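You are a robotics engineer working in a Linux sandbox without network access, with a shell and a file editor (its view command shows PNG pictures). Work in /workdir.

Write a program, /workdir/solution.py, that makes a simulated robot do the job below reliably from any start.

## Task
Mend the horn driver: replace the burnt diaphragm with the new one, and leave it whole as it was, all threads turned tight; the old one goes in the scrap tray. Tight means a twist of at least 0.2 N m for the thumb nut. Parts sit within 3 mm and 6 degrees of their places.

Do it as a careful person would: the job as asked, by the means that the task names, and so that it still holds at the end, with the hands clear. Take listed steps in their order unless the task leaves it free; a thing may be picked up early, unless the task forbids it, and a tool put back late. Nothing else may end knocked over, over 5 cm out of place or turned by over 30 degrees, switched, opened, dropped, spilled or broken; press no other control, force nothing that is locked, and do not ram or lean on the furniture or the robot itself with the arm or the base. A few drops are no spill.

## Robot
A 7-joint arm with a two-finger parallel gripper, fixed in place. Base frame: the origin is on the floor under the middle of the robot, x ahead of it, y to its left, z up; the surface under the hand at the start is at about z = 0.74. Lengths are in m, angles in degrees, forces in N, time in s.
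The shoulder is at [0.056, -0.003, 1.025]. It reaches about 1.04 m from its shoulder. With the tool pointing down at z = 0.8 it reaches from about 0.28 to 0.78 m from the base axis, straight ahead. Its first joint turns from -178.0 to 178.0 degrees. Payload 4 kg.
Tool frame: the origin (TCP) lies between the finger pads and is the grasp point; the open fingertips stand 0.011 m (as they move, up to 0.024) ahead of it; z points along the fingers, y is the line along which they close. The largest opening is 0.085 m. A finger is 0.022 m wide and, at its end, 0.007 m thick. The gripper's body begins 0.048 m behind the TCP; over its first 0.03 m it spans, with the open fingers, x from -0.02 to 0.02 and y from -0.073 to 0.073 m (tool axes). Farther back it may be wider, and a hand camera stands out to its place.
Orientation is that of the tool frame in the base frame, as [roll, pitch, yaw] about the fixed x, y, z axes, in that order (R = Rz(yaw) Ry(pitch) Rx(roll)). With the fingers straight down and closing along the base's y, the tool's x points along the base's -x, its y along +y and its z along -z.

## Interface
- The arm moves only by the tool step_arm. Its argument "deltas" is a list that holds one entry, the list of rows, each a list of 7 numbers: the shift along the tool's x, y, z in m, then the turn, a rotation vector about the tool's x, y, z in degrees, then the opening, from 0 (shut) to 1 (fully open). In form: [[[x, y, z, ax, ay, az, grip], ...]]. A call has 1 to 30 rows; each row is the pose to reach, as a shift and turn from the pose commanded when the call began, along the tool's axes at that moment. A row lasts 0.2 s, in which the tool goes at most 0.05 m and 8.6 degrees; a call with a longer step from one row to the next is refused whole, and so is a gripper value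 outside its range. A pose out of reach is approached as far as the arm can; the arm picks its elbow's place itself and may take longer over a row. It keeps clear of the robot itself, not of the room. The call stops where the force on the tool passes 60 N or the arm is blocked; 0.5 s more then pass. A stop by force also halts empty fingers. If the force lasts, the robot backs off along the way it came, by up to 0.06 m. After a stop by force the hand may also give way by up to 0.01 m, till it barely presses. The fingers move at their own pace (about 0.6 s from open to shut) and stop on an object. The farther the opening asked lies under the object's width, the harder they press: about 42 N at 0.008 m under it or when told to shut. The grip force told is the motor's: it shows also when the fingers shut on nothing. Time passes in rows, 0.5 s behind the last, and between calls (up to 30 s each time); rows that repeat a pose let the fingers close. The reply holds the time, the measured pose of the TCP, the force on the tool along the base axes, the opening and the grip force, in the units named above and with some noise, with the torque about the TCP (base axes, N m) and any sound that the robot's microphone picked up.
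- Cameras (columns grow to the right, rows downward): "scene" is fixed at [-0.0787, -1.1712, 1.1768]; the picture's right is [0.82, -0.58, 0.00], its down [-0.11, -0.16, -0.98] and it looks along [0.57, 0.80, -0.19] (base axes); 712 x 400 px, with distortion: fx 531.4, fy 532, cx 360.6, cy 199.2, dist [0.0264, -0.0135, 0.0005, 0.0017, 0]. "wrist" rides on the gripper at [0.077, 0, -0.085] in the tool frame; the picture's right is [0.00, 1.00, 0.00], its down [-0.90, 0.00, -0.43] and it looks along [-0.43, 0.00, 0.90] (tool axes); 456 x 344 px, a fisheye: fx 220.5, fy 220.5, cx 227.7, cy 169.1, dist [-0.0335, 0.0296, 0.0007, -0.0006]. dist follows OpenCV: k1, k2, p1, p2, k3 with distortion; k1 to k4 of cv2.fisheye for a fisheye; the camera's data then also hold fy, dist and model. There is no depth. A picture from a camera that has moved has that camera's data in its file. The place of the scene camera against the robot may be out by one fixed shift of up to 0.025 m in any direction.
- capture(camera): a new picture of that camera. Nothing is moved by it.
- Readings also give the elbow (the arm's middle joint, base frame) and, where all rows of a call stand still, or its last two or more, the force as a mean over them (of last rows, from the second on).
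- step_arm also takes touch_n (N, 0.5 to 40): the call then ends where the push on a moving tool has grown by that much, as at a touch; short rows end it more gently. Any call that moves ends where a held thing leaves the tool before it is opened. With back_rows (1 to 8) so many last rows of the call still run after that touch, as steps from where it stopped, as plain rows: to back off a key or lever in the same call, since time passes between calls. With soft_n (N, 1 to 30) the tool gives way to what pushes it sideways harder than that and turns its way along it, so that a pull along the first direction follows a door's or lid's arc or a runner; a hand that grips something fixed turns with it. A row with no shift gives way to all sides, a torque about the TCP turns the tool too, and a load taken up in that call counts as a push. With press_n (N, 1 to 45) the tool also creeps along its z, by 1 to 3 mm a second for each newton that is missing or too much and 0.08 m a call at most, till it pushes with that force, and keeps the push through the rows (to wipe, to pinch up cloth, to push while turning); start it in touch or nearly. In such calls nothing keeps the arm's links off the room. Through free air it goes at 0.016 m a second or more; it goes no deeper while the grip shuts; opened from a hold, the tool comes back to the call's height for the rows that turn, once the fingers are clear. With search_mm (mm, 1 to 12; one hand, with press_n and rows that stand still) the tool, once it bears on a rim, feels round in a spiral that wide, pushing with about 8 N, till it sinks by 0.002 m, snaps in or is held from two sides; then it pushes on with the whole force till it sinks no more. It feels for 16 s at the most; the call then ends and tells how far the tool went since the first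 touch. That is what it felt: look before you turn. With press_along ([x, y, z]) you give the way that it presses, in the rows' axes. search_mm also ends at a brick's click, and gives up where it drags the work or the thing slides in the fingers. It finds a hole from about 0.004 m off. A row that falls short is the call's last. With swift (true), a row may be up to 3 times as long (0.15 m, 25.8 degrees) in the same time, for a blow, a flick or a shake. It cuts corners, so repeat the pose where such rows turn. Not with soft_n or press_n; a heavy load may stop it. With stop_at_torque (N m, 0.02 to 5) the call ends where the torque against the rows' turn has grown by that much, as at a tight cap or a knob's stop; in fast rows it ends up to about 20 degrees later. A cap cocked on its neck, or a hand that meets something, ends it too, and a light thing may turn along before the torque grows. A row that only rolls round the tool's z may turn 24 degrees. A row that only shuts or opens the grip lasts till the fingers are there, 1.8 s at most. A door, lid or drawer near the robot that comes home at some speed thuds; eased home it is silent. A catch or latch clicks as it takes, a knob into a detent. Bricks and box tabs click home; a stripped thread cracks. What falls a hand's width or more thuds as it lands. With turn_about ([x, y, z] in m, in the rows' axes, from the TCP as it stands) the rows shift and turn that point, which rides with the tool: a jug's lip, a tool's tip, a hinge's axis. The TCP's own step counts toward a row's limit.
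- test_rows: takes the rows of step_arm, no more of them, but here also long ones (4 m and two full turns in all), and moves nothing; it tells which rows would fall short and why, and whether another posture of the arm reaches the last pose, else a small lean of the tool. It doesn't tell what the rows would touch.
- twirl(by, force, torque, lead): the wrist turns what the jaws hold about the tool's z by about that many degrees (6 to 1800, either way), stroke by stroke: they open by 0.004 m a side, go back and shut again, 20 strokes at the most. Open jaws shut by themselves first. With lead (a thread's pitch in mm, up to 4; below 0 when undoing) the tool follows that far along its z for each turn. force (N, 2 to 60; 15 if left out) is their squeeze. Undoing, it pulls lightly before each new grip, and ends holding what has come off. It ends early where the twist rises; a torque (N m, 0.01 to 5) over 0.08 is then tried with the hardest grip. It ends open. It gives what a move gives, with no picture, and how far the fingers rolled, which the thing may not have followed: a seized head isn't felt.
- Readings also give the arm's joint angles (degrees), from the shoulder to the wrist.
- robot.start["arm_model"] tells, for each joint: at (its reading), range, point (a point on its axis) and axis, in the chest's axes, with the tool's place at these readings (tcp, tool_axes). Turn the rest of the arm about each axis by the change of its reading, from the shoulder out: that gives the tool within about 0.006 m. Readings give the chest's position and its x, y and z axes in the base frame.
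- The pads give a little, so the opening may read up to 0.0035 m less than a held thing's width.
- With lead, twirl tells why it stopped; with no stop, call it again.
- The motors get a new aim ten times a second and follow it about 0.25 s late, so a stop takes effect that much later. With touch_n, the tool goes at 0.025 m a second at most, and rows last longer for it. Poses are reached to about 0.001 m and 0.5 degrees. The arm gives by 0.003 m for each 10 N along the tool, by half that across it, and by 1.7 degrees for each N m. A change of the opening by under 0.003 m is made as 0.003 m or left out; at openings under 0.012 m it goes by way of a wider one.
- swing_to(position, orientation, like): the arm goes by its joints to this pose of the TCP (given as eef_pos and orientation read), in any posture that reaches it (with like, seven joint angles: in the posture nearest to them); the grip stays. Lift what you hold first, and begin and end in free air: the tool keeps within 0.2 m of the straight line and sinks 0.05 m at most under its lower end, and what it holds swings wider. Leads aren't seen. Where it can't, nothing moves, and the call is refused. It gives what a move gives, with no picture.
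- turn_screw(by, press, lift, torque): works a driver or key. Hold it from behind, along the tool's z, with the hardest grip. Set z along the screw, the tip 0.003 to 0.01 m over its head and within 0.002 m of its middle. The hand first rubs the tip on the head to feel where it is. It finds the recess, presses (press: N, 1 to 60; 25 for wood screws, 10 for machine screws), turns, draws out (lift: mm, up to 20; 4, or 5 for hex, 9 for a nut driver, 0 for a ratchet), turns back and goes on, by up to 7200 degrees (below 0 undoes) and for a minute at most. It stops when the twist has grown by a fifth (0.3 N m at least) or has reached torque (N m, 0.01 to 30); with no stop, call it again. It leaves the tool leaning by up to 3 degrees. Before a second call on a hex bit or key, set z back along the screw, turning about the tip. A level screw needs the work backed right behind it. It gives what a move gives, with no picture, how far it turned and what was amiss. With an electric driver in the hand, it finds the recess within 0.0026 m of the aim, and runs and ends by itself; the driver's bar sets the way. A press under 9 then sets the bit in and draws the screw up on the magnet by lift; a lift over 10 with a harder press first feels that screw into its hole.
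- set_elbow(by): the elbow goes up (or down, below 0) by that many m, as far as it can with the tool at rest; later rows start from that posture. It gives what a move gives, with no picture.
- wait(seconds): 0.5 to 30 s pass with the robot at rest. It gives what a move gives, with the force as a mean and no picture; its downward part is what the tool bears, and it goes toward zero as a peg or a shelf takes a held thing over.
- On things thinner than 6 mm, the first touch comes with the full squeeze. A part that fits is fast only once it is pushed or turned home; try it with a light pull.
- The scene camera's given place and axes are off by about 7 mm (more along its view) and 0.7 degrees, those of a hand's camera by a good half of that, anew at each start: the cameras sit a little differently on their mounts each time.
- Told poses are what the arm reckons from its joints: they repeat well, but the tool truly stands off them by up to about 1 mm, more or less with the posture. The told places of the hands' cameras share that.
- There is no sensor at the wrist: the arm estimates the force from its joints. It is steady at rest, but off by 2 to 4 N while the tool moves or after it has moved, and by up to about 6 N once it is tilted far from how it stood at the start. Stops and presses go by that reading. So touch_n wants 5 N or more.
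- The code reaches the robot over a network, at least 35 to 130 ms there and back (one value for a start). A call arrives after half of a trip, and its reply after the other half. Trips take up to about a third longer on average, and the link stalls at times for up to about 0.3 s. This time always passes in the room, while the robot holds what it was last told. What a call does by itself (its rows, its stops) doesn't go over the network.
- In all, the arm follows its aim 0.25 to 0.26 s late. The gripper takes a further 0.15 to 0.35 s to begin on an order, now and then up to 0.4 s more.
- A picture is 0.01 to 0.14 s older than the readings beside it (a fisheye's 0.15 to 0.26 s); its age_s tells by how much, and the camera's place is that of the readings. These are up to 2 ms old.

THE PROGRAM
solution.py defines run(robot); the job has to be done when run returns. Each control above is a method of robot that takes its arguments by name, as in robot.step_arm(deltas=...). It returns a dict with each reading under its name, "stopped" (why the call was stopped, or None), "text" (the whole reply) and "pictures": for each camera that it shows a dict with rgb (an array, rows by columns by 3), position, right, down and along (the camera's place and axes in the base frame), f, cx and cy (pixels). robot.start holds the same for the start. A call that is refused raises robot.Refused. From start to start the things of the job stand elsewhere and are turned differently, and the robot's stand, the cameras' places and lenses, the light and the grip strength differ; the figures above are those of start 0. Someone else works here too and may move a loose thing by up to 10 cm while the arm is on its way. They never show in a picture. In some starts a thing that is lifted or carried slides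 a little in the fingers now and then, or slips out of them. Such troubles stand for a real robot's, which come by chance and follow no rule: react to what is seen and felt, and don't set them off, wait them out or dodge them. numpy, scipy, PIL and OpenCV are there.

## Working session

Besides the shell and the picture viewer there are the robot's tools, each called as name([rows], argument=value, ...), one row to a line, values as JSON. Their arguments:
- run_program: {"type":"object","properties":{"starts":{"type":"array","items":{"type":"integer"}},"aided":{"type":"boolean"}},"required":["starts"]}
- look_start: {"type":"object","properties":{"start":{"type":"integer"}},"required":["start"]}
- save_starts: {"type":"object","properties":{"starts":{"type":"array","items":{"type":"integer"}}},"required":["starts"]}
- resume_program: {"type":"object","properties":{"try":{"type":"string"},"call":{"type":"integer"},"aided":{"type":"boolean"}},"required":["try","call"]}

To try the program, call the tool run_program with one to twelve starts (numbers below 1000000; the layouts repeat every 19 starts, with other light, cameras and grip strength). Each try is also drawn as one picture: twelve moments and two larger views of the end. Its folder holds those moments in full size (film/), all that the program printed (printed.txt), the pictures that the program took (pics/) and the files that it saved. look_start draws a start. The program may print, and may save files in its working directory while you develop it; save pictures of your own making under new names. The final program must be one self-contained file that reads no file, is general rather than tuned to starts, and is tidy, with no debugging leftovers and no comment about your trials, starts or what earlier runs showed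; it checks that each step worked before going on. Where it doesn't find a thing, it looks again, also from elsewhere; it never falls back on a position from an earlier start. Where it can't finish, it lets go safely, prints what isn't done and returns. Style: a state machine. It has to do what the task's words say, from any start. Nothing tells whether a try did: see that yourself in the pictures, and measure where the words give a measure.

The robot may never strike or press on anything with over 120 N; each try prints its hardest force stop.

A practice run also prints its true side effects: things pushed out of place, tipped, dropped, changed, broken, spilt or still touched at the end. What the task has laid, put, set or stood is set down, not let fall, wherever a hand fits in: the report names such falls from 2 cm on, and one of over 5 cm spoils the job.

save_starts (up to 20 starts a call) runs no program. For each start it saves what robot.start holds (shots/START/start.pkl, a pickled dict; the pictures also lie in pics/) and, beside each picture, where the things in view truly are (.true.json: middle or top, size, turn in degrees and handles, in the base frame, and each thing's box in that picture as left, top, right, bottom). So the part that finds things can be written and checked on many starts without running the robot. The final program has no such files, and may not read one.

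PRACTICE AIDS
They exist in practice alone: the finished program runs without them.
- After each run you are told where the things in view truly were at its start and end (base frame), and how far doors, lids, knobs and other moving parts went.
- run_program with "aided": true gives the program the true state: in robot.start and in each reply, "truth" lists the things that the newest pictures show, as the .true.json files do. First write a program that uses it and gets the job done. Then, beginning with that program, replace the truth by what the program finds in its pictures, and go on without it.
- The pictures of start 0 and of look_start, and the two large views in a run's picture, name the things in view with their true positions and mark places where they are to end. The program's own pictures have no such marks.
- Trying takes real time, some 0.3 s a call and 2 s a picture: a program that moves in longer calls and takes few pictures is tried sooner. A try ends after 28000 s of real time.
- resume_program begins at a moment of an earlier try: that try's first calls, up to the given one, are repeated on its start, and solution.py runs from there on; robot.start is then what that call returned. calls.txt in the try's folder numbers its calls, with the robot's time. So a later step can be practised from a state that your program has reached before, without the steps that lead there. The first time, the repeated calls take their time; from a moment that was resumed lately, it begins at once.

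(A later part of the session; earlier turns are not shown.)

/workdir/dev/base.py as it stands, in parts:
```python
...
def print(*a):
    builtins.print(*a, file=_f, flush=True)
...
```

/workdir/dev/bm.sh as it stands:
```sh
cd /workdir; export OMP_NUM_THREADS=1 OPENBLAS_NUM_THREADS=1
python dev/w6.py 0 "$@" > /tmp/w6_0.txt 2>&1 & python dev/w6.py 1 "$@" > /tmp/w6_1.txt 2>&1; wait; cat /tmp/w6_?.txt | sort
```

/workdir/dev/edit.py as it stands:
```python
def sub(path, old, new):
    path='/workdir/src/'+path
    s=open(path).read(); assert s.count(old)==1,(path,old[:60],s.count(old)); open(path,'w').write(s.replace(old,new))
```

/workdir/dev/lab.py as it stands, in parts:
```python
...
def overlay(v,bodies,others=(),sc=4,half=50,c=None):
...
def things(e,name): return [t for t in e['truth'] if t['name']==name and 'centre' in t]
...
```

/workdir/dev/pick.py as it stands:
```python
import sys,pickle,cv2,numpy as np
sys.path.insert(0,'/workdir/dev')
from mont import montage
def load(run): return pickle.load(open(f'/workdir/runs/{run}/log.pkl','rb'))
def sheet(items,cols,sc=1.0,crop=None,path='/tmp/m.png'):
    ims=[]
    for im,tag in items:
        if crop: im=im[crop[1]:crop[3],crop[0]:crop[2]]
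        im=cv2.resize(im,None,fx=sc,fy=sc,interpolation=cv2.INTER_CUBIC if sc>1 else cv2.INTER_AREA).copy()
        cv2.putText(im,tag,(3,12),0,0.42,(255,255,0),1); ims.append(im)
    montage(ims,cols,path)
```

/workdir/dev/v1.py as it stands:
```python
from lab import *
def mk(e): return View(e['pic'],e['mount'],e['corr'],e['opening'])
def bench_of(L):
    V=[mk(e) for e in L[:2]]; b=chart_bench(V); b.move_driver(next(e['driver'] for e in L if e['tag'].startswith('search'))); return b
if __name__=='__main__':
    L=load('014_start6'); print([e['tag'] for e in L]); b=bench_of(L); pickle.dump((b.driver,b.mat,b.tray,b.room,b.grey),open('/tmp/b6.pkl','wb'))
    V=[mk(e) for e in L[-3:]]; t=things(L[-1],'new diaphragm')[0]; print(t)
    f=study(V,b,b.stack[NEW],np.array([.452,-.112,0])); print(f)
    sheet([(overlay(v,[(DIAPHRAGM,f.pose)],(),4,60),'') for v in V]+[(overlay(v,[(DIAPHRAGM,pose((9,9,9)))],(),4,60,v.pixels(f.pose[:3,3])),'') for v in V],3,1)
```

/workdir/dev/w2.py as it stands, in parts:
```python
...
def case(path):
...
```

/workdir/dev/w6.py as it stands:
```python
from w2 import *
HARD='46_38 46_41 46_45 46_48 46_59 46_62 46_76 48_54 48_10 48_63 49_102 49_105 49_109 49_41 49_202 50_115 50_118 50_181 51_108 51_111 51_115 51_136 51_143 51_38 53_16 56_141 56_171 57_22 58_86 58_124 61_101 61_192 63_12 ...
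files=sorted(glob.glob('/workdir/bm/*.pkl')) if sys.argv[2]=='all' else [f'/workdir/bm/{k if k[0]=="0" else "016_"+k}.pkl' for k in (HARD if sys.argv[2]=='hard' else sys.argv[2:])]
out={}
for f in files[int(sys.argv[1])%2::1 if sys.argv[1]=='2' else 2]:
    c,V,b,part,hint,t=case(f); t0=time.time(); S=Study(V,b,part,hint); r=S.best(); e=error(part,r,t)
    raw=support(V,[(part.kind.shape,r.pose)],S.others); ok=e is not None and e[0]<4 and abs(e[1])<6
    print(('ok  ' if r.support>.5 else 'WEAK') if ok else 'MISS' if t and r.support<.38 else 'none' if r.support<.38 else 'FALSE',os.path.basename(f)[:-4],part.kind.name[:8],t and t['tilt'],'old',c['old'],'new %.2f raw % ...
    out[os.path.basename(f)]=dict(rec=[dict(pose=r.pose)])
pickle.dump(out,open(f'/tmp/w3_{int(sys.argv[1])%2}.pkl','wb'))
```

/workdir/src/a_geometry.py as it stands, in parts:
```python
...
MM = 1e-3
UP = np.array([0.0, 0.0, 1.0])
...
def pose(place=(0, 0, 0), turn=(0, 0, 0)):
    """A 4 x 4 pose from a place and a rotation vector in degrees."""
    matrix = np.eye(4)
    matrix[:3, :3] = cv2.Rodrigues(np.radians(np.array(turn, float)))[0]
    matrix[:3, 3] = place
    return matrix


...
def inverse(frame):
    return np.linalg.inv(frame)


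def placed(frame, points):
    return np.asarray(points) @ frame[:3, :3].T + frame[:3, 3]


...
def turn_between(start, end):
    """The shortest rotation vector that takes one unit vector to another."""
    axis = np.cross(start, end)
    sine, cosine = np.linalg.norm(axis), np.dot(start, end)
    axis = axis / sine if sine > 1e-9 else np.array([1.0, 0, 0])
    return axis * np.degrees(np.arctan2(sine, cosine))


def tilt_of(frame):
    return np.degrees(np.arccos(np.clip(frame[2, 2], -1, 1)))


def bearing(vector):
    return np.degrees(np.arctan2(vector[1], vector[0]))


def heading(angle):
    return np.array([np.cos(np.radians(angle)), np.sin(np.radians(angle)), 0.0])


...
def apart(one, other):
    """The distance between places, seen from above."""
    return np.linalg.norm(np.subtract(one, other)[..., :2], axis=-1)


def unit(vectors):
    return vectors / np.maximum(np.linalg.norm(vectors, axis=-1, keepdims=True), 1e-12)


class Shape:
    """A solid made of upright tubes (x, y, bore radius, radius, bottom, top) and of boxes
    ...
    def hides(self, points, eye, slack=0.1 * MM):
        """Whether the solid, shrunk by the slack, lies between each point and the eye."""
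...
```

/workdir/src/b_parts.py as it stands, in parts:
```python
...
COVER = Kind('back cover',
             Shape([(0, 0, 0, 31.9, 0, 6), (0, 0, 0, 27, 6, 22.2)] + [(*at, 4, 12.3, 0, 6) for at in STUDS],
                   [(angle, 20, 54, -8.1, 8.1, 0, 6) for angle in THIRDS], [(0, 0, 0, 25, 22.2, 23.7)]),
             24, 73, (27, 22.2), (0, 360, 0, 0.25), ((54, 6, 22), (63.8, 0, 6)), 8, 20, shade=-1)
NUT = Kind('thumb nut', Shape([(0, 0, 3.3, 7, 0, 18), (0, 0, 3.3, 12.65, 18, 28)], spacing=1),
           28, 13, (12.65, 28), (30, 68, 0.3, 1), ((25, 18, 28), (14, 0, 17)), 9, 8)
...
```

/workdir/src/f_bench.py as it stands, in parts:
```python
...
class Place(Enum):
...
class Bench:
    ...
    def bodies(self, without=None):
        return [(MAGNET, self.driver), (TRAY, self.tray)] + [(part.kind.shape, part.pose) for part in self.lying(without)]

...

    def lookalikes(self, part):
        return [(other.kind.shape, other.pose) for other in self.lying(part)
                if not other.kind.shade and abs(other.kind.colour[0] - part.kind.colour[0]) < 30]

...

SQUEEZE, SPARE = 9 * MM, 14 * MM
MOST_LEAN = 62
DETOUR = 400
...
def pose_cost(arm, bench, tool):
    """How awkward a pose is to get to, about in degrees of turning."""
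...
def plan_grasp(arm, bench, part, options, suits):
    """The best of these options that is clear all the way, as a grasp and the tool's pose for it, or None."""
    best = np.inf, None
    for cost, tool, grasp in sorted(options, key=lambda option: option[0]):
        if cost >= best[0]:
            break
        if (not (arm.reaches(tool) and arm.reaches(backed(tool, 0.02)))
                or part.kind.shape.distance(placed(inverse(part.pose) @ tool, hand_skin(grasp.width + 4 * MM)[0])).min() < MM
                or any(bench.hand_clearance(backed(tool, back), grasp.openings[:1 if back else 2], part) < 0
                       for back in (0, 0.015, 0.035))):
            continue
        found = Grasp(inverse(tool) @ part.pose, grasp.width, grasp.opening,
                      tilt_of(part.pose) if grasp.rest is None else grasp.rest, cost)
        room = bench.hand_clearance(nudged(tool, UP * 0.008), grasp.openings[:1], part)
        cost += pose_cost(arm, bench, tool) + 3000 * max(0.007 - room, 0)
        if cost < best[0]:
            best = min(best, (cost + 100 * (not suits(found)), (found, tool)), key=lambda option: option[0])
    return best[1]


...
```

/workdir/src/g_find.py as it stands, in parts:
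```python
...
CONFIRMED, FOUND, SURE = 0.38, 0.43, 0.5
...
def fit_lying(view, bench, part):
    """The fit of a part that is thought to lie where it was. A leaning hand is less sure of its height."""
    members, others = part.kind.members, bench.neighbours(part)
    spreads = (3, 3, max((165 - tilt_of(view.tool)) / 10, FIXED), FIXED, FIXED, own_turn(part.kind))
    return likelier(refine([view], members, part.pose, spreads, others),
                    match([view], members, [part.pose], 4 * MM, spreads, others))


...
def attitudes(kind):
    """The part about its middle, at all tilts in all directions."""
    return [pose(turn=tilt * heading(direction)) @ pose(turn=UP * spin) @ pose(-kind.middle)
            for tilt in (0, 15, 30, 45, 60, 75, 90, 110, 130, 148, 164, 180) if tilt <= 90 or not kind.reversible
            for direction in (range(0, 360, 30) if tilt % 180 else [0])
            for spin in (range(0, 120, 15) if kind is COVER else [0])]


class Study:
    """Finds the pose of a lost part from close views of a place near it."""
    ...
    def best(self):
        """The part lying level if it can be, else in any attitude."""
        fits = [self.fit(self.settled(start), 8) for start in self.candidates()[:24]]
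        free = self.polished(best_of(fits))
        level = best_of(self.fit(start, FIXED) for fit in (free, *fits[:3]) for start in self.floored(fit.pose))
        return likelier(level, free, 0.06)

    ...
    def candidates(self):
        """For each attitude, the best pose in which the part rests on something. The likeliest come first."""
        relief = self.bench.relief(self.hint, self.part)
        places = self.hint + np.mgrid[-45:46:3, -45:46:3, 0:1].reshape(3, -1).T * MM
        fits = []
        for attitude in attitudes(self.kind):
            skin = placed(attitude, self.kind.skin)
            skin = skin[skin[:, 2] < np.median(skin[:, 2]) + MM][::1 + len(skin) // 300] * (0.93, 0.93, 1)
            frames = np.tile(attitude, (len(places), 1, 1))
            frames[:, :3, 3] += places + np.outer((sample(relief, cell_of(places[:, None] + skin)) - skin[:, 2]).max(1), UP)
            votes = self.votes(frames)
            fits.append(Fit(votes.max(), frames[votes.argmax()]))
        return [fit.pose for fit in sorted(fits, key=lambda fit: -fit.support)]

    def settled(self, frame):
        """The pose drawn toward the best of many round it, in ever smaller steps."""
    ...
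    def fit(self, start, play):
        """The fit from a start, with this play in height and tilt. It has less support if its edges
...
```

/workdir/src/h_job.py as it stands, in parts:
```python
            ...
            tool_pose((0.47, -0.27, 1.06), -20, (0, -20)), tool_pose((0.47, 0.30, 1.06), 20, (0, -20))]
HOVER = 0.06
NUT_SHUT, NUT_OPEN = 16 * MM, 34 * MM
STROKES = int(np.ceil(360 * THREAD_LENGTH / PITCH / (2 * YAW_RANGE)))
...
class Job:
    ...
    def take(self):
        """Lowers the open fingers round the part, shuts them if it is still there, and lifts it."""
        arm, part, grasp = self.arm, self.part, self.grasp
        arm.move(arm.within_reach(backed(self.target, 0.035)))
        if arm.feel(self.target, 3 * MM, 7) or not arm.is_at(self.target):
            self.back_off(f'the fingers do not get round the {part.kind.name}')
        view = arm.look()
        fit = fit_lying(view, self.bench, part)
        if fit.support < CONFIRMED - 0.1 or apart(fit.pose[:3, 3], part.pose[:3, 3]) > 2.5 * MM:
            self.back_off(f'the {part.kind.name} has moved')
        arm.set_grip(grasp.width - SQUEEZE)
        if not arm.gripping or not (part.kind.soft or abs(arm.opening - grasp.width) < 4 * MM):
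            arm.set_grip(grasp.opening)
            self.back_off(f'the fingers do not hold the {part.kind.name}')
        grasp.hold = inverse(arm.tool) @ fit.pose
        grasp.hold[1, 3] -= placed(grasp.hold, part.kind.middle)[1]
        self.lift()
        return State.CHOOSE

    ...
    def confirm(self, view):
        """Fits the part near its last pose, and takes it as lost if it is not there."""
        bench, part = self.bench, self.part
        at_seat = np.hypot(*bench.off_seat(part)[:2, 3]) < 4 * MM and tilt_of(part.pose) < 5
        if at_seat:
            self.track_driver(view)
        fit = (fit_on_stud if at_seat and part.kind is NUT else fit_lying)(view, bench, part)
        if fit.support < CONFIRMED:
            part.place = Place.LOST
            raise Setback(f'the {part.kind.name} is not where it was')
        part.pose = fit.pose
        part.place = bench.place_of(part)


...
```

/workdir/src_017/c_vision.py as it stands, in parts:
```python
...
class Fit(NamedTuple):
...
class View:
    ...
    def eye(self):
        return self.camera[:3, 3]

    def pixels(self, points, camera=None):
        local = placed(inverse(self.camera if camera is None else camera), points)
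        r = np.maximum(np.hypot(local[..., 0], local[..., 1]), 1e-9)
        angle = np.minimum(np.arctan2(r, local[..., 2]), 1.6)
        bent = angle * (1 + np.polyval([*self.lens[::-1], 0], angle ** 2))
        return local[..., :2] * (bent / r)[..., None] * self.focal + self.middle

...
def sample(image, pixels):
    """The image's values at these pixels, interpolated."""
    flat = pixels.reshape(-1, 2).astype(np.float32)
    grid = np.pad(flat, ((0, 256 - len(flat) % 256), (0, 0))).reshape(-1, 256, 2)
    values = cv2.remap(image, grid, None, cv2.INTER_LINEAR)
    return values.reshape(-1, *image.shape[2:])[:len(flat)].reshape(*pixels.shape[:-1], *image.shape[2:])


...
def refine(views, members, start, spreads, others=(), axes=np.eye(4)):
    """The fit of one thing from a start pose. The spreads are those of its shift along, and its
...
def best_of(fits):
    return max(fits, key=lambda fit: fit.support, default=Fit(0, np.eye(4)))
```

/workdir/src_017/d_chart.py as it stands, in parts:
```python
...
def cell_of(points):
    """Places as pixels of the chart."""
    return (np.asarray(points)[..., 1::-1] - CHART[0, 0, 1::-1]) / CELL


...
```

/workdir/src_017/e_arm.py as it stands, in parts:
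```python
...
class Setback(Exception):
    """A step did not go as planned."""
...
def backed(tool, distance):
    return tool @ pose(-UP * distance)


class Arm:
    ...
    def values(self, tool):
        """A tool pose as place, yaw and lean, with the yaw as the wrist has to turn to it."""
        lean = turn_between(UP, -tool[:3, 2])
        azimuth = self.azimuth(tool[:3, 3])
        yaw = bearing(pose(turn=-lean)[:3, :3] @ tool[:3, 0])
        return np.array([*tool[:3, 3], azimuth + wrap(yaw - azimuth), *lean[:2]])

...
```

```bash
cd /workdir && ls bm | wc -l; ls -la /tmp/*.txt | head -20; mkdir -p /tmp/keep && cp bm/019_113_{58,89}.pkl /tmp/keep/ && cd dev && export OMP_NUM_THREADS=1 && python w2.py | head -1; cp /tmp/keep/* ../bm/; ls ../bm | wc -l; ls ../bm | grep -c ^019
```

```text
456
-rw-r--r-- 1 agent agent 21185 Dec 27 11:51 /tmp/bm_all.txt
-rw-r--r-- 1 agent agent   902 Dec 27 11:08 /tmp/d1.txt
-rw-r--r-- 1 agent agent  1821 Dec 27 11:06 /tmp/mc_mat.txt
-rw-r--r-- 1 agent agent  1225 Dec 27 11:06 /tmp/mc_top.txt
-rw-r--r-- 1 agent agent   401 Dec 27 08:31 /tmp/o0.txt
-rw-r--r-- 1 agent agent   259 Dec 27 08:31 /tmp/o1.txt
-rw-r--r-- 1 agent agent  9970 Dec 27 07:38 /tmp/w3_0.txt
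-rw-r--r-- 1 agent agent 10028 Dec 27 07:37 /tmp/w3_1.txt
-rw-r--r-- 1 agent agent 10604 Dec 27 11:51 /tmp/w6_0.txt
-rw-r--r-- 1 agent agent 10581 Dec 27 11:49 /tmp/w6_1.txt
421 Counter({('thumb nut', True): 152, ('new diaphragm', True): 58, ('felt damper', False): 48, ('thumb nut', False): 24, ('felt damper', True): 22, ('back cover', True): 22, ('cork gasket', True): 17, ('clamp ring', True): 17, ('back cover', False): 16, ('burnt diaphragm', True): 14, ('new diaphragm', False): 2, ('cork gasket', False): 2, ('clamp ring', False): 1})
423
115
```

```bash
cd /workdir && python - <<'E'
import sys; sys.path.insert(0,'dev')
from edit import sub
sub('g_find.py',"""        places = self.hint + np.mgrid[-45:46:3, -45:46:3, 0:1].reshape(3, -1).T * MM
""","""        places = self.hint + np.mgrid[-45:46:3, -45:46:3, 0:1].reshape(3, -1).T * MM
        slimmed = np.ones(3) - np.array([3.5, 3.5, 0]) / self.kind.radius
""")
sub('g_find.py',"[::1 + len(skin) // 300] * (0.93, 0.93, 1)","[::1 + len(skin) // 300] * slimmed")
sub('f_bench.py',"""    def lookalikes(self, part):""","""    def hidden(self, part, eye):
        \"\"\"The share of a part that other things hide from the eye.\"\"\"
        skin = placed(part.pose, part.kind.skin[::5])
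        return np.any([shape.hides(placed(inverse(frame), skin), placed(inverse(frame), eye))
                       for shape, frame in self.bodies(part)], 0).mean()

    def lookalikes(self, part):""")
sub('f_bench.py',"""        cost += pose_cost(arm, bench, tool) + 3000 * max(0.007 - room, 0)
""","""        hidden = sum(bench.hidden(part, (backed(tool, back) @ arm.mount)[:3, 3]) for back in (0, HOVER))
        cost += pose_cost(arm, bench, tool) + 3000 * max(0.007 - room, 0) + 80 * hidden
""")
sub('f_bench.py',"""SQUEEZE, SPARE = 9 * MM, 14 * MM
""","""SQUEEZE, SPARE, HOVER = 9 * MM, 14 * MM, 60 * MM
""")
sub('h_job.py',"""HOVER = 0.06
""","")
sub('h_job.py',"""        fit = fit_lying(view, self.bench, part)
        if fit.support < CONFIRMED - 0.1""","""        fit = fit_lying(view, self.bench, part) if self.bench.hidden(part, view.eye) < 0.7 else Fit(1, part.pose)
        if fit.support < CONFIRMED - 0.1""")
sub('h_job.py',"""            part.place = Place.LOST
            raise Setback(f'the {part.kind.name} is not where it was')""","""            part.place = Place.LOST
            self.arm.shunned.append(view.tool)
            raise Setback(f'the {part.kind.name} is not where it was')""")
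E
cp /tmp/bm_all.txt dev/bm_before.txt; bash dev/bm.sh 019_113_16 019_113_47 019_113_58 019_113_89; (bash dev/bm.sh all > /tmp/bm_all2.txt 2>&1 &) ; grep -v "^    >>" runs/019_start122/out.txt | cut -c1-170 | grep -A14 "INJECTED" | head -150
```

```text
FALSE 019_113_16 thumb nu 90 old 0.4 new 0.41 raw 0.41 [ 16. -12.] 11s
FALSE 019_113_47 thumb nu 90 old 0.41 new 0.41 raw 0.41 [ 13. -14.] 11s
FALSE 019_113_58 thumb nu 90 old 0.38 new 0.38 raw 0.38 [12.  6.] 11s
MISS 019_113_89 thumb nu 90 old 0.42 new 0.37 raw 0.38 [12. 90.] 9s
  INJECTED DROP thumb nut [579.2 275.4 906.4] from driver 88.2 gripping False
  SETBACK the thumb nut has slipped out | at [579.2 275.4 906.4] [173.9   0.2  -0.3] [3.9, 56.1, -58.3, 65.6, 45.9, 80.0, 118.2] 
SEARCH THUMB NUT (LOST) call 52 t 167 real 473
    p16 study 0.64 err [-0.7 -0.4 -0.4] tilt 0.0/0 hint [586. 274.] cpu 11
UNSCREW THUMB NUT (SEAT) call 62 t 186 real 515
    p17 fit_driver 0.57 err [ 0.3  0.4 -0.4] yaw -0.0 
    p17 fit_on_stud 0.66 err [-0.5 -0.  -1.2] tilt 0.0/0 rise -0.8 
    p18 fit_held 0.55 err [-0.5 -0.4  0.5] tilt 0.2/1 hold [ 0.6 -0.  32.1] open 24.8 
SET_DOWN THUMB NUT (HAND) call 83 t 285 real 784
  INJECTED DROP thumb nut [418.  283.4 905.3] from driver 92.4 gripping False
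  SETBACK the thumb nut has slipped out | at [418.  283.4 905.3] [194.3   0.3  -0.2] [-2.7, 54.5, -79.4, 95.6, 55.1, 77.9, 108.4] 
SEARCH THUMB NUT (LOST) call 87 t 291 real 793
    p22 study 0.72 err [-0.7 -0.7 -0.4] tilt 0.0/0 hint [414. 284.] cpu 11
LOCATE THUMB NUT (ASTRAY) call 98 t 312 real 837
    grasp w 25.0 open 39.0 rest 0 at [411.4 285.3 787.1] tw 107 [-6.7 -9.9] cpu 15
    p23 fit_lying 0.60 err [ 0.7 -1.1 -0.4] tilt 0.0/0 
TAKE THUMB NUT (BENCH) call 100 t 342 real 884
    p24 fit_lying 0.58 err [ 0.6 -1.6 -0.4] tilt 0.0/0 
    shut to 25.1 force 43.9
    p25 fit_held 0.52 err [-0.1 -0.6  0.1] tilt 0.0/0 hold [ 5.6 -0.1 39.4] open 25.1 
SET_DOWN THUMB NUT (HAND) call 106 t 349 real 899
    p26 fit_held 0.53 err [-0.4 -0.7  0.1] tilt 0.2/0 hold [ 5.6 -0.1 39.4] open 25.1 
    touch -0.0 lateral [0.1 0.2] at [366.5 310.3 779.3] tw 81 [-9.8 -7. ] [22.4, 53.6, -50.5, 103.6, 59.5, 61.3, 23.3]
    p27 fit_lying 0.66 err [-1.7 -0.6 -0.4] tilt 0.0/0 
--
  INJECTED DROP thumb nut [520.3 150.3 906.5] from driver 91.3 gripping False
  SETBACK the thumb nut has slipped out | at [520.3 150.3 906.5] [173.8  -0.   -0.3] [-18.5, 50.9, -70.0, 89.9, 49.4, 74.5, 115.3] 
SEARCH THUMB NUT (LOST) call 138 t 455 real 1195
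    p33 study 0.61 err [-0.8  0.7 -0.4] tilt 180.0/180 hint [528. 136.] cpu 10
LOCATE THUMB NUT (ASTRAY) call 149 t 477 real 1233
    grasp w 14.0 open 28.0 rest 85 at [527.4 117.3 783.1] tw 86 [59.  10.9] cpu 4
    p34 fit_lying 0.70 err [-0.4  1.5 -0.5] tilt 180.0/180 
TAKE THUMB NUT (ASTRAY) call 151 t 495 real 1256
    p35 fit_lying 0.03 err [63.1 55.6  0.1] tilt 180.0/180 
  SETBACK the thumb nut has moved | at [534.1  83.7 802.8] [100.6  59.   11. ] [-50.2, 88.0, -71.9, 81.0, 20.6, 65.1, 96.7] 
LOCATE THUMB NUT (ASTRAY) call 155 t 500 real 1268
    grasp w 14.0 open 28.0 rest 85 at [536.  122.1 782.9] tw 116 [45.6 38.9] cpu 5
    p36 fit_lying 0.03 err [61.3 56.9  2.9] tilt 180.0/180 
  SETBACK the thumb nut is not where it was | at [569.8  82.6 813.4] [130.5  45.6  38.7] [-24.2, 90.8, -71.7, 36.4, 23.1, 108.5, 116.0] 
SEARCH THUMB NUT (LOST) call 157 t 509 real 1288
--
  INJECTED DROP thumb nut [572.3 276.2 913.6] from driver 82.8 gripping False
  SETBACK the thumb nut has slipped out | at [572.3 276.2 913.6] [-1.2  0.   6.1] [20.7, 48.4, -13.9, 58.5, 7.4, 79.4, -33.4] 
SEARCH THUMB NUT (LOST) call 385 t 935 real 2298
    p115 study 0.61 err [-1.4  0.2  0. ] tilt 71.8/71 hint [592. 314.] cpu 8
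LOCATE THUMB NUT (ASTRAY) call 395 t 953 real 2340
    grasp w 25.0 open 39.0 rest 0 at [600.7 311.6 775.2] tw 134 [ 6.7 22.8] cpu 3
    p116 fit_lying 0.58 err [-1.  -0.3  0.1] tilt 71.8/71 
TAKE THUMB NUT (ASTRAY) call 397 t 968 real 2375
    p117 fit_lying 0.43 err [-1.4  0.1  0.3] tilt 71.8/71 
    shut to 26.0 force 43.6
    p118 fit_held 0.54 err [-0.  -0.4 -7.7] tilt 71.2/71 hold [18.1 -0.1 40.1] open 26.0 
FIT THUMB NUT (HAND) call 403 t 975 real 2400
SET_DOWN THUMB NUT (HAND) call 403 t 975 real 2400
    p119 fit_held 0.57 err [ 4.7 -7.5 -1.5] tilt 0.1/0 hold [18.  -0.1 40.1] open 26.0 
    touch -2.4 lateral [-0.1 -0.2] at [622.4 358.5 788. ] tw 91 [-39.5 -26.3] [48.3, 78.3, -12.1, 34.5, 55.8, 90.4, 59.1]
```

```bash
pkill -f w6.py; cd /workdir/dev && export OMP_NUM_THREADS=1 && cat > t5.py <<'E'
from w2 import *
for k in ('019_113_16','019_113_58'):
    c,V,b,part,hint,t=case(f'/workdir/bm/{k}.pkl'); S=Study(V,b,part,hint)
    t=min(c['now'],key=lambda t:t['centre'][2]); cen=np.array(t['centre']); ax=unit((b.driver[:3,3]-cen)*(1,1,0))
    T=pose(cen,turn_between(UP,ax))@pose(-NUT.middle); print(bearing(ax))
    relief=b.relief(hint,part); places = hint + np.mgrid[-45:46:3, -45:46:3, 0:1].reshape(3, -1).T * MM
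    for attitude in attitudes(NUT):
        ang=np.degrees(np.arccos(np.clip(attitude[:3,2]@ax,-1,1)))
        if ang>30: continue
        skin = placed(attitude, NUT.skin)
        skin = skin[skin[:, 2] < np.median(skin[:, 2]) + MM][::1 + len(skin) // 300] * (.73,.73,1)
        frames = np.tile(attitude, (len(places), 1, 1))
        frames[:, :3, 3] += places + np.outer((sample(relief, cell_of(places[:, None] + skin)) - skin[:, 2]).max(1), UP)
        votes = S.votes(frames); mid=frames[:,:3,:3]@NUT.middle+frames[:,:3,3]; j=apart(mid,cen).argmin()
        print(round(ang),round(tilt_of(attitude)),'best',votes.max().round(2),(mid[votes.argmax()]-cen)*1e3,'near',votes[j].round(2),(mid[j]-cen)*1e3, 'alone',S.votes(frames[j][None]), 'mid frame',(mid[len(mid)//2]-cen)*1e3)
E
python t5.py; grep -v "^    >>" ../runs/019_start122/out.txt | cut -c1-170 | tail -62 | head -40
```

```text
-76.09904979366351
20 75 best 0.43 [19.    0.   44.77] near 0.14 [1.   0.   1.48] alone [0.08] mid frame [ 7.  0. 27.]
22 75 best 0.58 [10.   3.  -0.7] near 0.36 [ 1.    0.   10.02] alone [0.35] mid frame [ 7.    0.   28.18]
14 90 best 0.55 [-2.    0.    0.82] near 0.45 [1.   0.   0.82] alone [0.38] mid frame [7.   0.   2.84]
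16 90 best 0.56 [-2.    0.    0.76] near 0.51 [1.   0.   0.76] alone [0.49] mid frame [ 7.    0.   23.43]
24 110 best 0.26 [16.   18.    4.85] near 0.15 [1.   0.   4.85] alone [0.17] mid frame [ 7.    0.   11.65]
25 110 best 0.31 [1.   3.   4.79] near 0.28 [ 1.   -0.    4.79] alone [0.28] mid frame [ 7.   -0.   27.28]
-76.09904979366351
20 75 best 0.55 [26.   -3.   74.61] near 0.15 [-1.    0.   -0.64] alone [0.06] mid frame [11.   -6.   52.77]
22 75 best 0.49 [ 8.   3.  -0.7] near 0.31 [-1.   0.  -0.7] alone [0.15] mid frame [11.   -6.   52.71]
14 90 best 0.45 [-4.    0.    0.82] near 0.45 [-1.    0.    0.82] alone [0.45] mid frame [11.   -6.   52.59]
16 90 best 0.43 [-1.    0.    0.76] near 0.43 [-1.    0.    0.76] alone [0.38] mid frame [11.   -6.   52.88]
24 110 best 0.32 [14.   18.    4.85] near 0.08 [-1.    0.    4.85] alone [0.12] mid frame [11.  -6.  51.9]
25 110 best 0.36 [-1.   -0.    4.79] near 0.36 [-1.   -0.    4.79] alone [0.3] mid frame [11.   -6.   52.79]
    p134 fit_on_stud 0.59 err [-2.  -1.  -1.4] tilt 0.0/0 rise -1.0 
LOCATE THUMB NUT (BENCH) call 467 t 1163 real 2830
    grasp w 25.0 open 39.0 rest 0 at [367.3 308.4 772.4] tw -34 [0. 0.] cpu 0
    p135 fit_lying 0.57 err [-2.9 -0.3 -0.4] tilt 0.0/0 
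TAKE THUMB NUT (BENCH) call 469 t 1167 real 2836
    p136 fit_lying 0.60 err [-1.2 -0.3 -0.4] tilt 0.0/0 
    shut to 24.8 force 41.3
    p137 fit_held 0.44 err [-1.   0.6  0.5] tilt 0.1/0 hold [ 2.3 -0.1 32.6] open 24.8 
FIT THUMB NUT (HAND) call 475 t 1174 real 2850
    p138 fit_held 0.48 err [-0.4 -0.1  0.5] tilt 0.0/0 hold [ 1.9 -0.  32.6] open 24.8 
    p138 fit_driver 0.58 err [-0.5 -0.2 -0.4] yaw -0.6 
    p139 fit_held 0.45 err [-1.2 -0.5  0.3] tilt 0.0/0 hold [ 1.9 -0.  32.6] open 24.8 
    p139 fit_driver 0.61 err [-0.8 -0.7 -0.4] yaw -0.7 
    touch -0.2 lateral [0.7 0.5] at [439.8 259.  883.2] tw -54 [ 0.2 -0.2] [12.0, 35.1, -34.0, 97.2, 23.2, 54.5, -74.4]
    p140 fit_driver 0.58 err [-1.  -0.4 -0.4] yaw -0.9 
    p140 fit_on_stud 0.54 err [-1.4 -0.  -0.5] tilt 0.0/0 rise 5.9 
SCREW THUMB NUT (LOOSE) call 484 t 1187 real 2881
    p141 fit_driver 0.53 err [ 0.3 -0.5 -0.4] yaw -0.7 
    p141 fit_on_stud 0.51 err [-0.2 -0.3 -1.1] tilt 0.0/0 rise 5.3 
    stroke torques [0.15, 0.03, 0.2, 0.11, 0.11, 0.07, -0.05]
    p142 fit_driver 0.57 err [-1.1 -0.6 -0.4] yaw 0.5 
    p142 fit_on_stud 0.53 err [-1.7 -0.5 -0.5] tilt 0.0/0 rise -0.1 
LOCATE THUMB NUT (BENCH) call 509 t 1292 real 3110
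    grasp w 25.0 open 39.0 rest 0 at [476.1  79.4 780.4] tw -0 [-0.  0.] cpu 0
    p143 fit_lying 0.64 err [-0.5  0.4 -0.4] tilt 0.0/0 
TAKE THUMB NUT (BENCH) call 511 t 1296 real 3116
    p144 fit_lying 0.58 err [-0.1 -0.1 -0.4] tilt 0.0/0 
    shut to 25.1 force 50.2
    p145 fit_held 0.45 err [0.  0.2 0.4] tilt 0.0/0 hold [ 1.4 -0.1 33. ] open 25.1 
FIT THUMB NUT (HAND) call 517 t 1303 real 3131
    p146 fit_held 0.47 err [-0.6  0.5 -0.5] tilt 0.3/0 hold [ 0.9  0.  33. ] open 25.1 
    p146 fit_driver 0.56 err [-0.7  0.7 -0.4] yaw 0.3 
    p147 fit_held 0.42 err [-0.6 -0.4 -0.1] tilt 0.3/0 hold [ 0.8  0.1 33. ] open 25.1 
    p147 fit_driver 0.57 err [-0.8  0.4 -0.4] yaw 0.2 
    touch -0.6 lateral [ 0.7 -0.4] at [508.2 180.7 883.6] tw -42 [-0.1  0. ] [4.9, 36.2, -26.7, 92.1, 18.5, 56.3, -57.4]
    p148 fit_driver 0.58 err [-0.7 -0.3 -0.4] yaw -0.0 
    p148 fit_on_stud 0.56 err [-1.3 -0.4 -2.7] tilt 0.0/0 rise 3.7 
SCREW THUMB NUT (LOOSE) call 526 t 1316 real 3156
    p149 fit_driver 0.62 err [-0.2 -0.  -0.4] yaw 0.4 
    p149 fit_on_stud 0.63 err [-0.3 -0.  -0.7] tilt 0.0/0 rise 5.7 
```

```bash
cd /workdir/dev && export OMP_NUM_THREADS=1 && cat > t5.py <<'E'
from w2 import *
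def attitudes2(kind):
    return [pose(turn=tilt * heading(direction)) @ pose(turn=UP * spin) @ pose(-kind.middle)
            for tilt in (0, 15, 30, 45, 60, 75, 90, 110, 130, 148, 164, 180) if tilt <= 90 or not kind.reversible
            for direction in (range(0, 360, 15 if 70<tilt<100 else 30) if tilt % 180 else [0])
            for spin in (range(0, 120, 15) if kind is COVER else [0])]
import lab
for fine in (0,1):
  if fine: lab.attitudes=attitudes2
  for k in ('019_113_16','019_113_47','019_113_58','019_113_89'):
    c,V,b,part,hint,t=case(f'/workdir/bm/{k}.pkl'); S=Study(V,b,part,hint)
    t=min(c['now'],key=lambda t:t['centre'][2]); cen=np.array(t['centre']); ax=unit((b.driver[:3,3]-cen)*(1,1,0))
    C=S.candidates(); out=[]
    for j,s in enumerate(C):
        ang=np.degrees(np.arccos(np.clip(s[:3,2]@ax,-1,1)))
        if ang<30: 
            g=S.fit(S.settled(s),8); out.append((j,round(float(g.support),2)))
    print(fine,k,out)
E
python t5.py
```

```text
0 019_113_16 [(27, 0.63), (28, 0.63), (31, 0.63), (74, 0.23), (111, 0.63), (117, 0.11)]
0 019_113_47 [(15, 0.19), (81, 0.07), (89, 0.1), (96, 0.06), (108, 0.07), (120, 0.05)]
0 019_113_58 [(24, 0.14), (44, 0.63), (56, 0.63), (63, 0.63), (92, 0.63), (110, 0.08)]
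0 019_113_89 [(3, 0.2), (16, 0.17), (97, 0.06), (102, -0.07), (110, 0.07), (120, 0.04)]
1 019_113_16 [(8, 0.63), (17, 0.63), (36, 0.63), (37, 0.63), (40, 0.63), (88, 0.23), (131, 0.49), (132, 0.63), (141, 0.11)]
1 019_113_47 [(23, 0.19), (87, 0.15), (88, 0.18), (99, 0.07), (107, 0.1), (110, 0.07), (115, 0.06), (130, 0.07), (143, 0.05)]
1 019_113_58 [(4, 0.63), (30, 0.14), (48, 0.63), (53, 0.63), (66, 0.63), (74, 0.63), (108, 0.63), (126, 0.08), (143, 0.05)]
1 019_113_89 [(6, 0.19), (9, 0.2), (23, 0.17), (61, 0.17), (116, 0.06), (121, -0.07), (122, 0.07), (131, 0.07), (143, 0.04)]
```

```bash
cd /workdir && python - <<'E'
import sys; sys.path.insert(0,'dev')
from edit import sub
sub('g_find.py',"for direction in (range(0, 360, 30) if tilt % 180 else [0])","for direction in (range(0, 360, 15 if tilt in (75, 90) else 30) if tilt % 180 else [0])")
sub('g_find.py',"""        fits = [self.fit(self.settled(start), 8) for start in self.candidates()[:24]]
""","""        starts = self.candidates()
        fits = [self.fit(self.settled(start), 8) for start in starts[:24]]
        if 0.25 < best_of(fits).support < SURE:
            fits += [self.fit(self.settled(start), 8) for start in starts[24:60]]
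""")
E
(bash dev/bm.sh all > /tmp/bm_all2.txt 2>&1 &) ; ls runs/019_start122; cat runs/019_start122/printed.txt; for s in 112 114 115 116 117 118 119 120 121 122 123; do echo $s $(grep -c INJECTED runs/019_start$s/out.txt) $(grep INJECTED runs/019_start$s/out.txt | sed 's/.*\[\(.*\)\].*driver \([0-9.]*\).*/\2/' | tr '\n' ' '); done; grep -v "^    >>" runs/019_start122/out.txt | cut -c1-170 | sed -n '/call 157/,/UNSCREW\|LOCATE BACK/p' | head -60
```

```text
calls.txt
film
film.png
log.pkl
out.txt
pics
printed.txt
solution.py
The driver is mended.
112 4 92.0 93.6 70.8 59.5
114 4 91.1 85.5 86.0 72.2
115 4 92.2 78.0 88.5 69.4
116 4 82.9 60.3 94.0 89.7
117 4 91.2 67.3 95.4 107.8
118 4 80.3 78.7 90.4 60.9
119 3 89.8 90.6 73.1
120 3 71.8 85.7 99.0
121 3 103.4 79.4 60.4
122 4 88.2 92.4 91.3 82.8
123 4 89.1 90.5 138.9 60.3
SEARCH THUMB NUT (LOST) call 157 t 509 real 1288
    p40 study 0.70 err [-0.6  0.   1.7] tilt 179.3/180 hint [468.  84.] cpu 9
LOCATE THUMB NUT (ASTRAY) call 168 t 532 real 1330
    grasp w 14.0 open 28.0 rest 85 at [477.1  70.9 785. ] tw 136 [34.4 50. ] cpu 4
    p41 fit_lying 0.62 err [-0.9  0.4  0.2] tilt 179.3/180 
TAKE THUMB NUT (ASTRAY) call 170 t 550 real 1354
    p42 fit_lying 0.53 err [-0.5  0.   2.4] tilt 179.3/180 
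    shut to 13.6 force 34.9
    p43 fit_held 0.68 err [-1.1  0.3  1.4] tilt 179.3/179 hold [ 2.8 -0.  17.7] open 13.6 
SET_DOWN THUMB NUT (HAND) call 176 t 557 real 1370
    p44 fit_held 0.49 err [-0.4  1.4  1.4] tilt 85.0/85 hold [ 1.8 -0.1 17.7] open 13.6 
    touch 0.4 lateral [-0.1  0.4] at [482.   46.1 774.2] tw -81 [33.9  9.4] [-19.7, 50.4, -7.3, 98.3, -30.4, 54.5, -37.4]
SEARCH THUMB NUT (LOST) call 183 t 576 real 1412
    p48 study 0.58 err [-0.9 -0.5 -0.3] tilt 70.3/72 hint [482.  68.] cpu 11
LOCATE THUMB NUT (ASTRAY) call 193 t 596 real 1452
    grasp w 25.0 open 39.0 rest 0 at [473.1  79.9 780.8] tw 95 [-15.6  -4.6] cpu 3
    p49 fit_lying 0.70 err [-0.4 -0.6 -0.3] tilt 70.3/72 
TAKE THUMB NUT (ASTRAY) call 195 t 612 real 1472
    p50 fit_lying 0.63 err [-0.5 -1.6 -0.3] tilt 70.3/72 
    shut to 26.0 force 43.0
    p51 fit_held 0.54 err [-0.4 -0.8  0.6] tilt 70.3/72 hold [-18.6  -0.3  33.6] open 26.0 
SET_DOWN THUMB NUT (HAND) call 201 t 619 real 1487
    p52 fit_held 0.60 err [0.  1.1 0.3] tilt 0.1/2 hold [-18.2   0.   33.6] open 26.0 
    touch 1.3 lateral [ 0.6 -0.2] at [480.6  64.  782. ] tw 98 [52.1 15.2] [-52.0, 81.8, -64.4, 88.4, 19.1, 63.0, 102.8]
SEARCH THUMB NUT (LOST) call 207 t 632 real 1515
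    p56 study 0.72 err [ 0.1  0.4 -0.4] tilt 0.0/0 hint [474.  80.] cpu 9
LOCATE BACK COVER (SEAT) call 218 t 653 real 1557
```

```bash
cd /workdir/dev && export OMP_NUM_THREADS=1 && grep -A14 "p117" ../runs/019_start122/out.txt | cut -c1-170; cat > t4.py <<'E'
from v1 import *
L=load('019_start122'); ims=[]
for i in (116,117,118,119):
    e=L[i]; v=mk(e); t=min(things(e,'thumb nut'),key=lambda t:apart(t['centre'],v.tool[:3,3])); print(i,t['centre'],t['tilt'],t['yaw'],'in tool',placed(inverse(v.tool),np.array(t['centre']))*1e3,v.tool[:3,3]*1e3)
    ims.append(overlay(v,[(NUT.shape,pose((9,9,9)))],sc=3,half=70,c=v.pixels(np.array(t['centre']))))
cv2.imwrite('/tmp/m.png',np.hstack(ims)[...,::-1])
E
python t4.py
```

```text
    p117 fit_lying 0.43 err [-1.4  0.1  0.3] tilt 71.8/71 
    shut to 26.0 force 43.6
    p118 fit_held 0.54 err [-0.  -0.4 -7.7] tilt 71.2/71 hold [18.1 -0.1 40.1] open 26.0 
FIT THUMB NUT (HAND) call 403 t 975 real 2400
SET_DOWN THUMB NUT (HAND) call 403 t 975 real 2400
    p119 fit_held 0.57 err [ 4.7 -7.5 -1.5] tilt 0.1/0 hold [18.  -0.1 40.1] open 26.0 
    touch -2.4 lateral [-0.1 -0.2] at [622.4 358.5 788. ] tw 91 [-39.5 -26.3] [48.3, 78.3, -12.1, 34.5, 55.8, 90.4, 59.1]
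SEARCH THUMB NUT (LOST) call 409 t 989 real 2432
    p123 study 0.23 err [167.    6.6 -12.6] tilt 78.2/0 hint [784. 358.] cpu 9
    p126 study 0.71 err [-0.8 -0.1 -0.4] tilt 0.0/0 hint [631.8 343.7] cpu 10
LOCATE THUMB NUT (BENCH) call 426 t 1031 real 2540
    grasp w 25.0 open 39.0 rest 0 at [627.2 350.9 780.4] tw 129 [0. 0.] cpu 0
    p127 fit_lying 0.79 err [-0.8 -0.5 -0.4] tilt 0.0/0 
TAKE THUMB NUT (BENCH) call 428 t 1043 real 2557
    p128 fit_lying 0.60 err [-0.7 -0.3 -0.4] tilt 0.0/0 
116 [0.583, 0.317, 0.759] 71 -62.0 in tool [11.91 -1.07 81.67] [623.24 304.31 829.94]
117 [0.583, 0.317, 0.759] 71 -62.0 in tool [11.05  1.18 22.29] [600.98 310.49 774.97]
118 [0.582, 0.317, 0.766] 71 -62.0 in tool [11.01  0.29 23.59] [600.7  311.23 783.17]
119 [0.628, 0.351, 0.799] 0 -75.0 in tool [12.59  0.19 23.1 ] [623.1  357.99 823.89]
```

View /tmp/m.png

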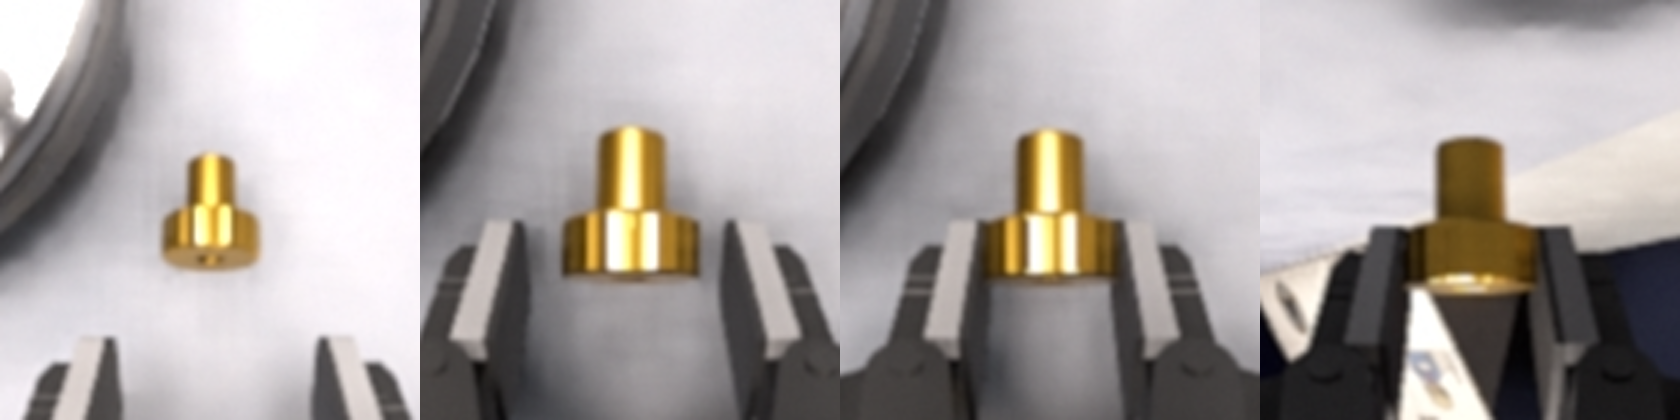

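```bash
cd /workdir/dev && export OMP_NUM_THREADS=1 && cat > t6.py <<'E'
from w2 import *
res=[]
VAR=[(7,12.65,18),(6.6,12.65,18),(6.3,12.65,18),(7.3,12.65,18),(7,12.4,18),(7,12.9,18),(7,12.65,17.3),(7,12.65,18.7)]
SH=[Shape([(0,0,3.3,r,0,h),(0,0,3.3,R,h,28)],spacing=1) for r,R,h in VAR]
for f in sorted(glob.glob('/workdir/bm/019*.pkl')):
    c=pickle.load(open(f,'rb'))
    if c['name']!='thumb nut' or c['old']<.55: continue
    c,V,b,part,hint,t=case(f)
    if t is None or not 65<t['tilt']<95: continue
    cen=np.array(t['centre']); oth=b.bodies(part)
    st=best_of(refine(V,NUT.members,pose(cen,t['tilt']*heading(d))@pose(-NUT.middle),(3,3,3,8,8,5),oth) for d in (t['yaw']+np.arange(0,360,45)))
    if st.support<.5: continue
    res.append([refine(V,[(s,np.eye(4))],st.pose,(3,3,3,8,8,5),oth).support for s in SH]); print(np.array(res[-1]),flush=True)
    if len(res)>11: break
print(VAR); print(np.mean(res,0).round(3).tolist())
E
time python t6.py
```

```text
[0.63 0.66 0.64 0.59 0.6  0.64 0.68 0.53]
[0.59 0.62 0.61 0.55 0.57 0.6  0.64 0.52]
[0.63 0.65 0.65 0.6  0.62 0.63 0.66 0.56]
[0.57 0.61 0.61 0.54 0.56 0.57 0.6  0.51]
[0.67 0.7  0.7  0.64 0.66 0.66 0.67 0.65]
[0.64 0.66 0.66 0.6  0.63 0.63 0.64 0.59]
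[0.59 0.62 0.61 0.56 0.57 0.59 0.61 0.54]
[0.57 0.58 0.58 0.55 0.56 0.58 0.6  0.51]
[0.64 0.66 0.65 0.6  0.62 0.64 0.67 0.58]
[0.61 0.64 0.65 0.58 0.61 0.6  0.61 0.58]
[0.61 0.62 0.6  0.6  0.61 0.61 0.62 0.58]
[0.6  0.61 0.6  0.58 0.59 0.6  0.62 0.57]
[(7, 12.65, 18), (6.6, 12.65, 18), (6.3, 12.65, 18), (7.3, 12.65, 18), (7, 12.4, 18), (7, 12.9, 18), (7, 12.65, 17.3), (7, 12.65, 18.7)]
[0.613, 0.634, 0.63, 0.583, 0.599, 0.612, 0.636, 0.56]
real	1m0.864s
user	0m35.650s
sys	0m1.099s
```

```bash
cd /workdir/dev && export OMP_NUM_THREADS=1 && cat > t6.py <<'E'
from w2 import *
G={'side':[],'up':[],'down':[]}
for f in sorted(glob.glob('/workdir/bm/01[79]*.pkl')):
    c=pickle.load(open(f,'rb'))
    if c['name']!='thumb nut' or c['old']<.55: continue
    c,V,b,part,hint,t=case(f)
    if t is None: continue
    g='side' if 65<t['tilt']<95 else 'up' if t['tilt']<3 else 'down' if t['tilt']>177 else None
    if g is None or len(G[g])>=8: continue
    cen=np.array(t['centre']); oth=[o for o in b.bodies(part) if apart(o[1][:3,3],cen)<.12]
    st=best_of(refine(V,NUT.members,pose(cen,t['tilt']*heading(d))@pose(-NUT.middle),(3,3,3,8,8,5),oth) for d in (t['yaw']+np.arange(0,360,45 if g=='side' else 360)))
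    if st.support>.5: G[g].append((V,st.pose,oth,cen))
def ev(r,R,h,H,bore,f=0):
    s=Shape([(0,0,bore,r,f,h),(0,0,bore,R,h,H)],spacing=1); o=[]
    for g in G.values():
        fs=[(refine(V,[(s,np.eye(4))],p,(3,3,3,8,8,5),oth),cen) for V,p,oth,cen in g]
        o+=[np.mean([f.support for f,c in fs]),np.mean([(placed(f.pose,NUT.middle)-c)[2]*1e3 for f,c in fs])]
    print((r,R,h,H,bore,f),np.round(o,3).tolist(),flush=True)
for v in [(7,12.65,18,28,3.3),(6.5,12.65,18,28,3.3),(6.5,12.65,17.4,28,3.3),(6.5,12.65,17,28,3.3),(6.5,12.65,17,27.5,3.3),(6.5,12.65,17.4,28.5,3.3),(6.5,12.65,17.4,28,3.3,.5),(6.5,12.65,17.4,28,3.3,-.5),(6.5,12.65,17.4,28,3.0),(6.5,12.65,17.4,28,3.6),(6.5,12.9,17.4,28,3.3)]: ev(*v)
E
time python t6.py
```

```text
(7, 12.65, 18, 28, 3.3, 0) [0.654, -0.579, 0.762, -0.288, 0.706, 0.551]
(6.5, 12.65, 18, 28, 3.3, 0) [0.672, -0.487, 0.762, -0.283, 0.742, 0.665]
(6.5, 12.65, 17.4, 28, 3.3, 0) [0.692, -0.403, 0.762, -0.2, 0.751, 0.376]
(6.5, 12.65, 17, 28, 3.3, 0) [0.693, -0.348, 0.761, -0.149, 0.754, 0.167]
(6.5, 12.65, 17, 27.5, 3.3, 0) [0.691, -0.305, 0.761, 0.273, 0.752, 0.167]
(6.5, 12.65, 17.4, 28.5, 3.3, 0) [0.68, -0.401, 0.761, -0.625, 0.752, 0.395]
(6.5, 12.65, 17.4, 28, 3.3, 0.5) [0.692, -0.423, 0.762, -0.195, 0.753, 0.6]
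(6.5, 12.65, 17.4, 28, 3.3, -0.5) [0.676, -0.363, 0.763, -0.207, 0.746, 0.157]
(6.5, 12.65, 17.4, 28, 3.0, 0) [0.693, -0.39, 0.766, -0.195, 0.75, 0.351]
(6.5, 12.65, 17.4, 28, 3.6, 0) [0.691, -0.417, 0.742, -0.21, 0.739, 0.406]
(6.5, 12.9, 17.4, 28, 3.3, 0) [0.689, -0.47, 0.751, -0.316, 0.741, 0.468]
real	1m49.258s
user	1m2.388s
sys	0m3.882s
```

```bash
pkill -f w6.py; cd /workdir && python - <<'E'
import sys; sys.path.insert(0,'dev')
from edit import sub
sub('b_parts.py',"[(0, 0, 3.3, 7, 0, 18), (0, 0, 3.3, 12.65, 18, 28)]","[(0, 0, 3.2, 6.5, 0, 17.3), (0, 0, 3.2, 12.65, 17.3, 28)]")
E
sleep 2; (bash dev/bm.sh all > /tmp/bm_all2.txt 2>&1 &) ; ./build.sh near; cat dev/stat.py
```

```text
1944 solution.py
import sys,re,glob,collections,numpy as np
S=collections.defaultdict(list)
for f in sorted(glob.glob(f'/workdir/runs/{sys.argv[1]}_*/out.txt')):
    tag=''; run=f.split('/')[-2][4:]
    for l in open(f):
        if re.match('[A-Z]',l): tag=l.split(' call')[0]; head=l.strip()
        if 'INJECT' in l or 'SETBACK' in l or 'REFUSED' in l or 'Traceback' in l or l.startswith('END') or ('>>' in l and 'twirl' not in l) or (l.startswith('SEARCH') and 'call 18 ' not in l) or ('study' in l and 'call 18 ' not in head): print(run,'|',tag if l[0]==' ' else '','|',l.strip()[:210])
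        m=re.match(r'\s+p(\d+) (\w+) ([\d.]+) err \[([^\]]+)\]',l)
        if m: S[m[2],re.sub(r' \(.*','',tag) if m[2]!='fit_driver' else ''].append((float(m[3]),*map(float,m[4].split()),run,m[1]))
        m=re.match(r'\s+touch ([-\d.]+) lateral \[([^\]]+)\]',l)
        if m: S['touch',re.sub(r' \(.*','',tag)].append((float(m[1]),*map(float,m[2].split()),0,run,''))
if len(sys.argv)>2:
  for k in sorted(S):
    a=np.array([r[:4] for r in S[k]]); h=np.hypot(a[:,1],a[:,2]); w=S[k][a[:,0].argmin()]; e=S[k][h.argmax()]
    print(f'{k[0]:12s} {k[1]:26s} n{len(a):3d} sup {a[:,0].min():.2f} {np.median(a[:,0]):.2f} {a[:,0].max():.2f} ({w[4][5:]}p{w[5]}) xy {np.median(h):.1f} {h.max():.1f} ({e[4][5:]}p{e[5]}) z {a[:,3].min():.1f} {a[:,3].max():.1f}')
```

```bash
cd /workdir/dev && export OMP_NUM_THREADS=1 && time python dry.py "[19,33]" 2>&1 | tail -12
```

```text
Traceback (most recent call last):
  File "/workdir/dev/dry.py", line 51, in <module>
    j.lay=lay; go(r,j,False); print(n,j.bench.driver[:2,3],'rows',r.rows,'calls',r.calls,'cpu %.0f'%(time.time()-t0),spots)
               ~~^^^^^^^^^^^
  File "/workdir/dev/dry.py", line 43, in go
    try: j.state=getattr(j,st.name.lower())()
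                 ~~~~~~~~~~~~~~~~~~~~~~~~~~^^
  File "h_job.py", line 164, in take
AttributeError: 'types.SimpleNamespace' object has no attribute 'eye'
real	0m4.509s
user	0m2.810s
sys	0m0.082s
```

```bash
cd /workdir/dev && export OMP_NUM_THREADS=1 && grep -n "SimpleNamespace" dry*.py mc.py | cut -c1-260
```

```text
dry.py:27:    j.arm.look=lambda:types.SimpleNamespace(tool=j.arm.tool)
```

```bash
cd /workdir/dev && export OMP_NUM_THREADS=1 && sed -i 's/types.SimpleNamespace(tool=j.arm.tool)/types.SimpleNamespace(tool=j.arm.tool,eye=(j.arm.tool@j.arm.mount)[:3,3])/' dry.py && time python dry.py "[19,33]" 2>&1 | tail -12
```

```text
The driver is mended.
19 [0.61 0.  ] rows 2171 calls 273 cpu 17 [('thum', 596, 140), ('thum', 584, -136), ('thum', 656, -148), ('back', 728, 176), ('felt', 728, -124), ('clam', 452, 8), ('cork', 452, 104), ('burn', 716, -329, 2)]
The driver is mended.
33 [0.71 0.  ] rows 2152 calls 271 cpu 12 [('thum', 632, 116), ('thum', 584, -40), ('thum', 644, -112), ('back', 632, 236), ('felt', 572, 32), ('clam', 560, 116), ('cork', 704, -160), ('burn', 687, -331)]
real	0m30.367s
user	0m23.494s
sys	0m0.090s
```

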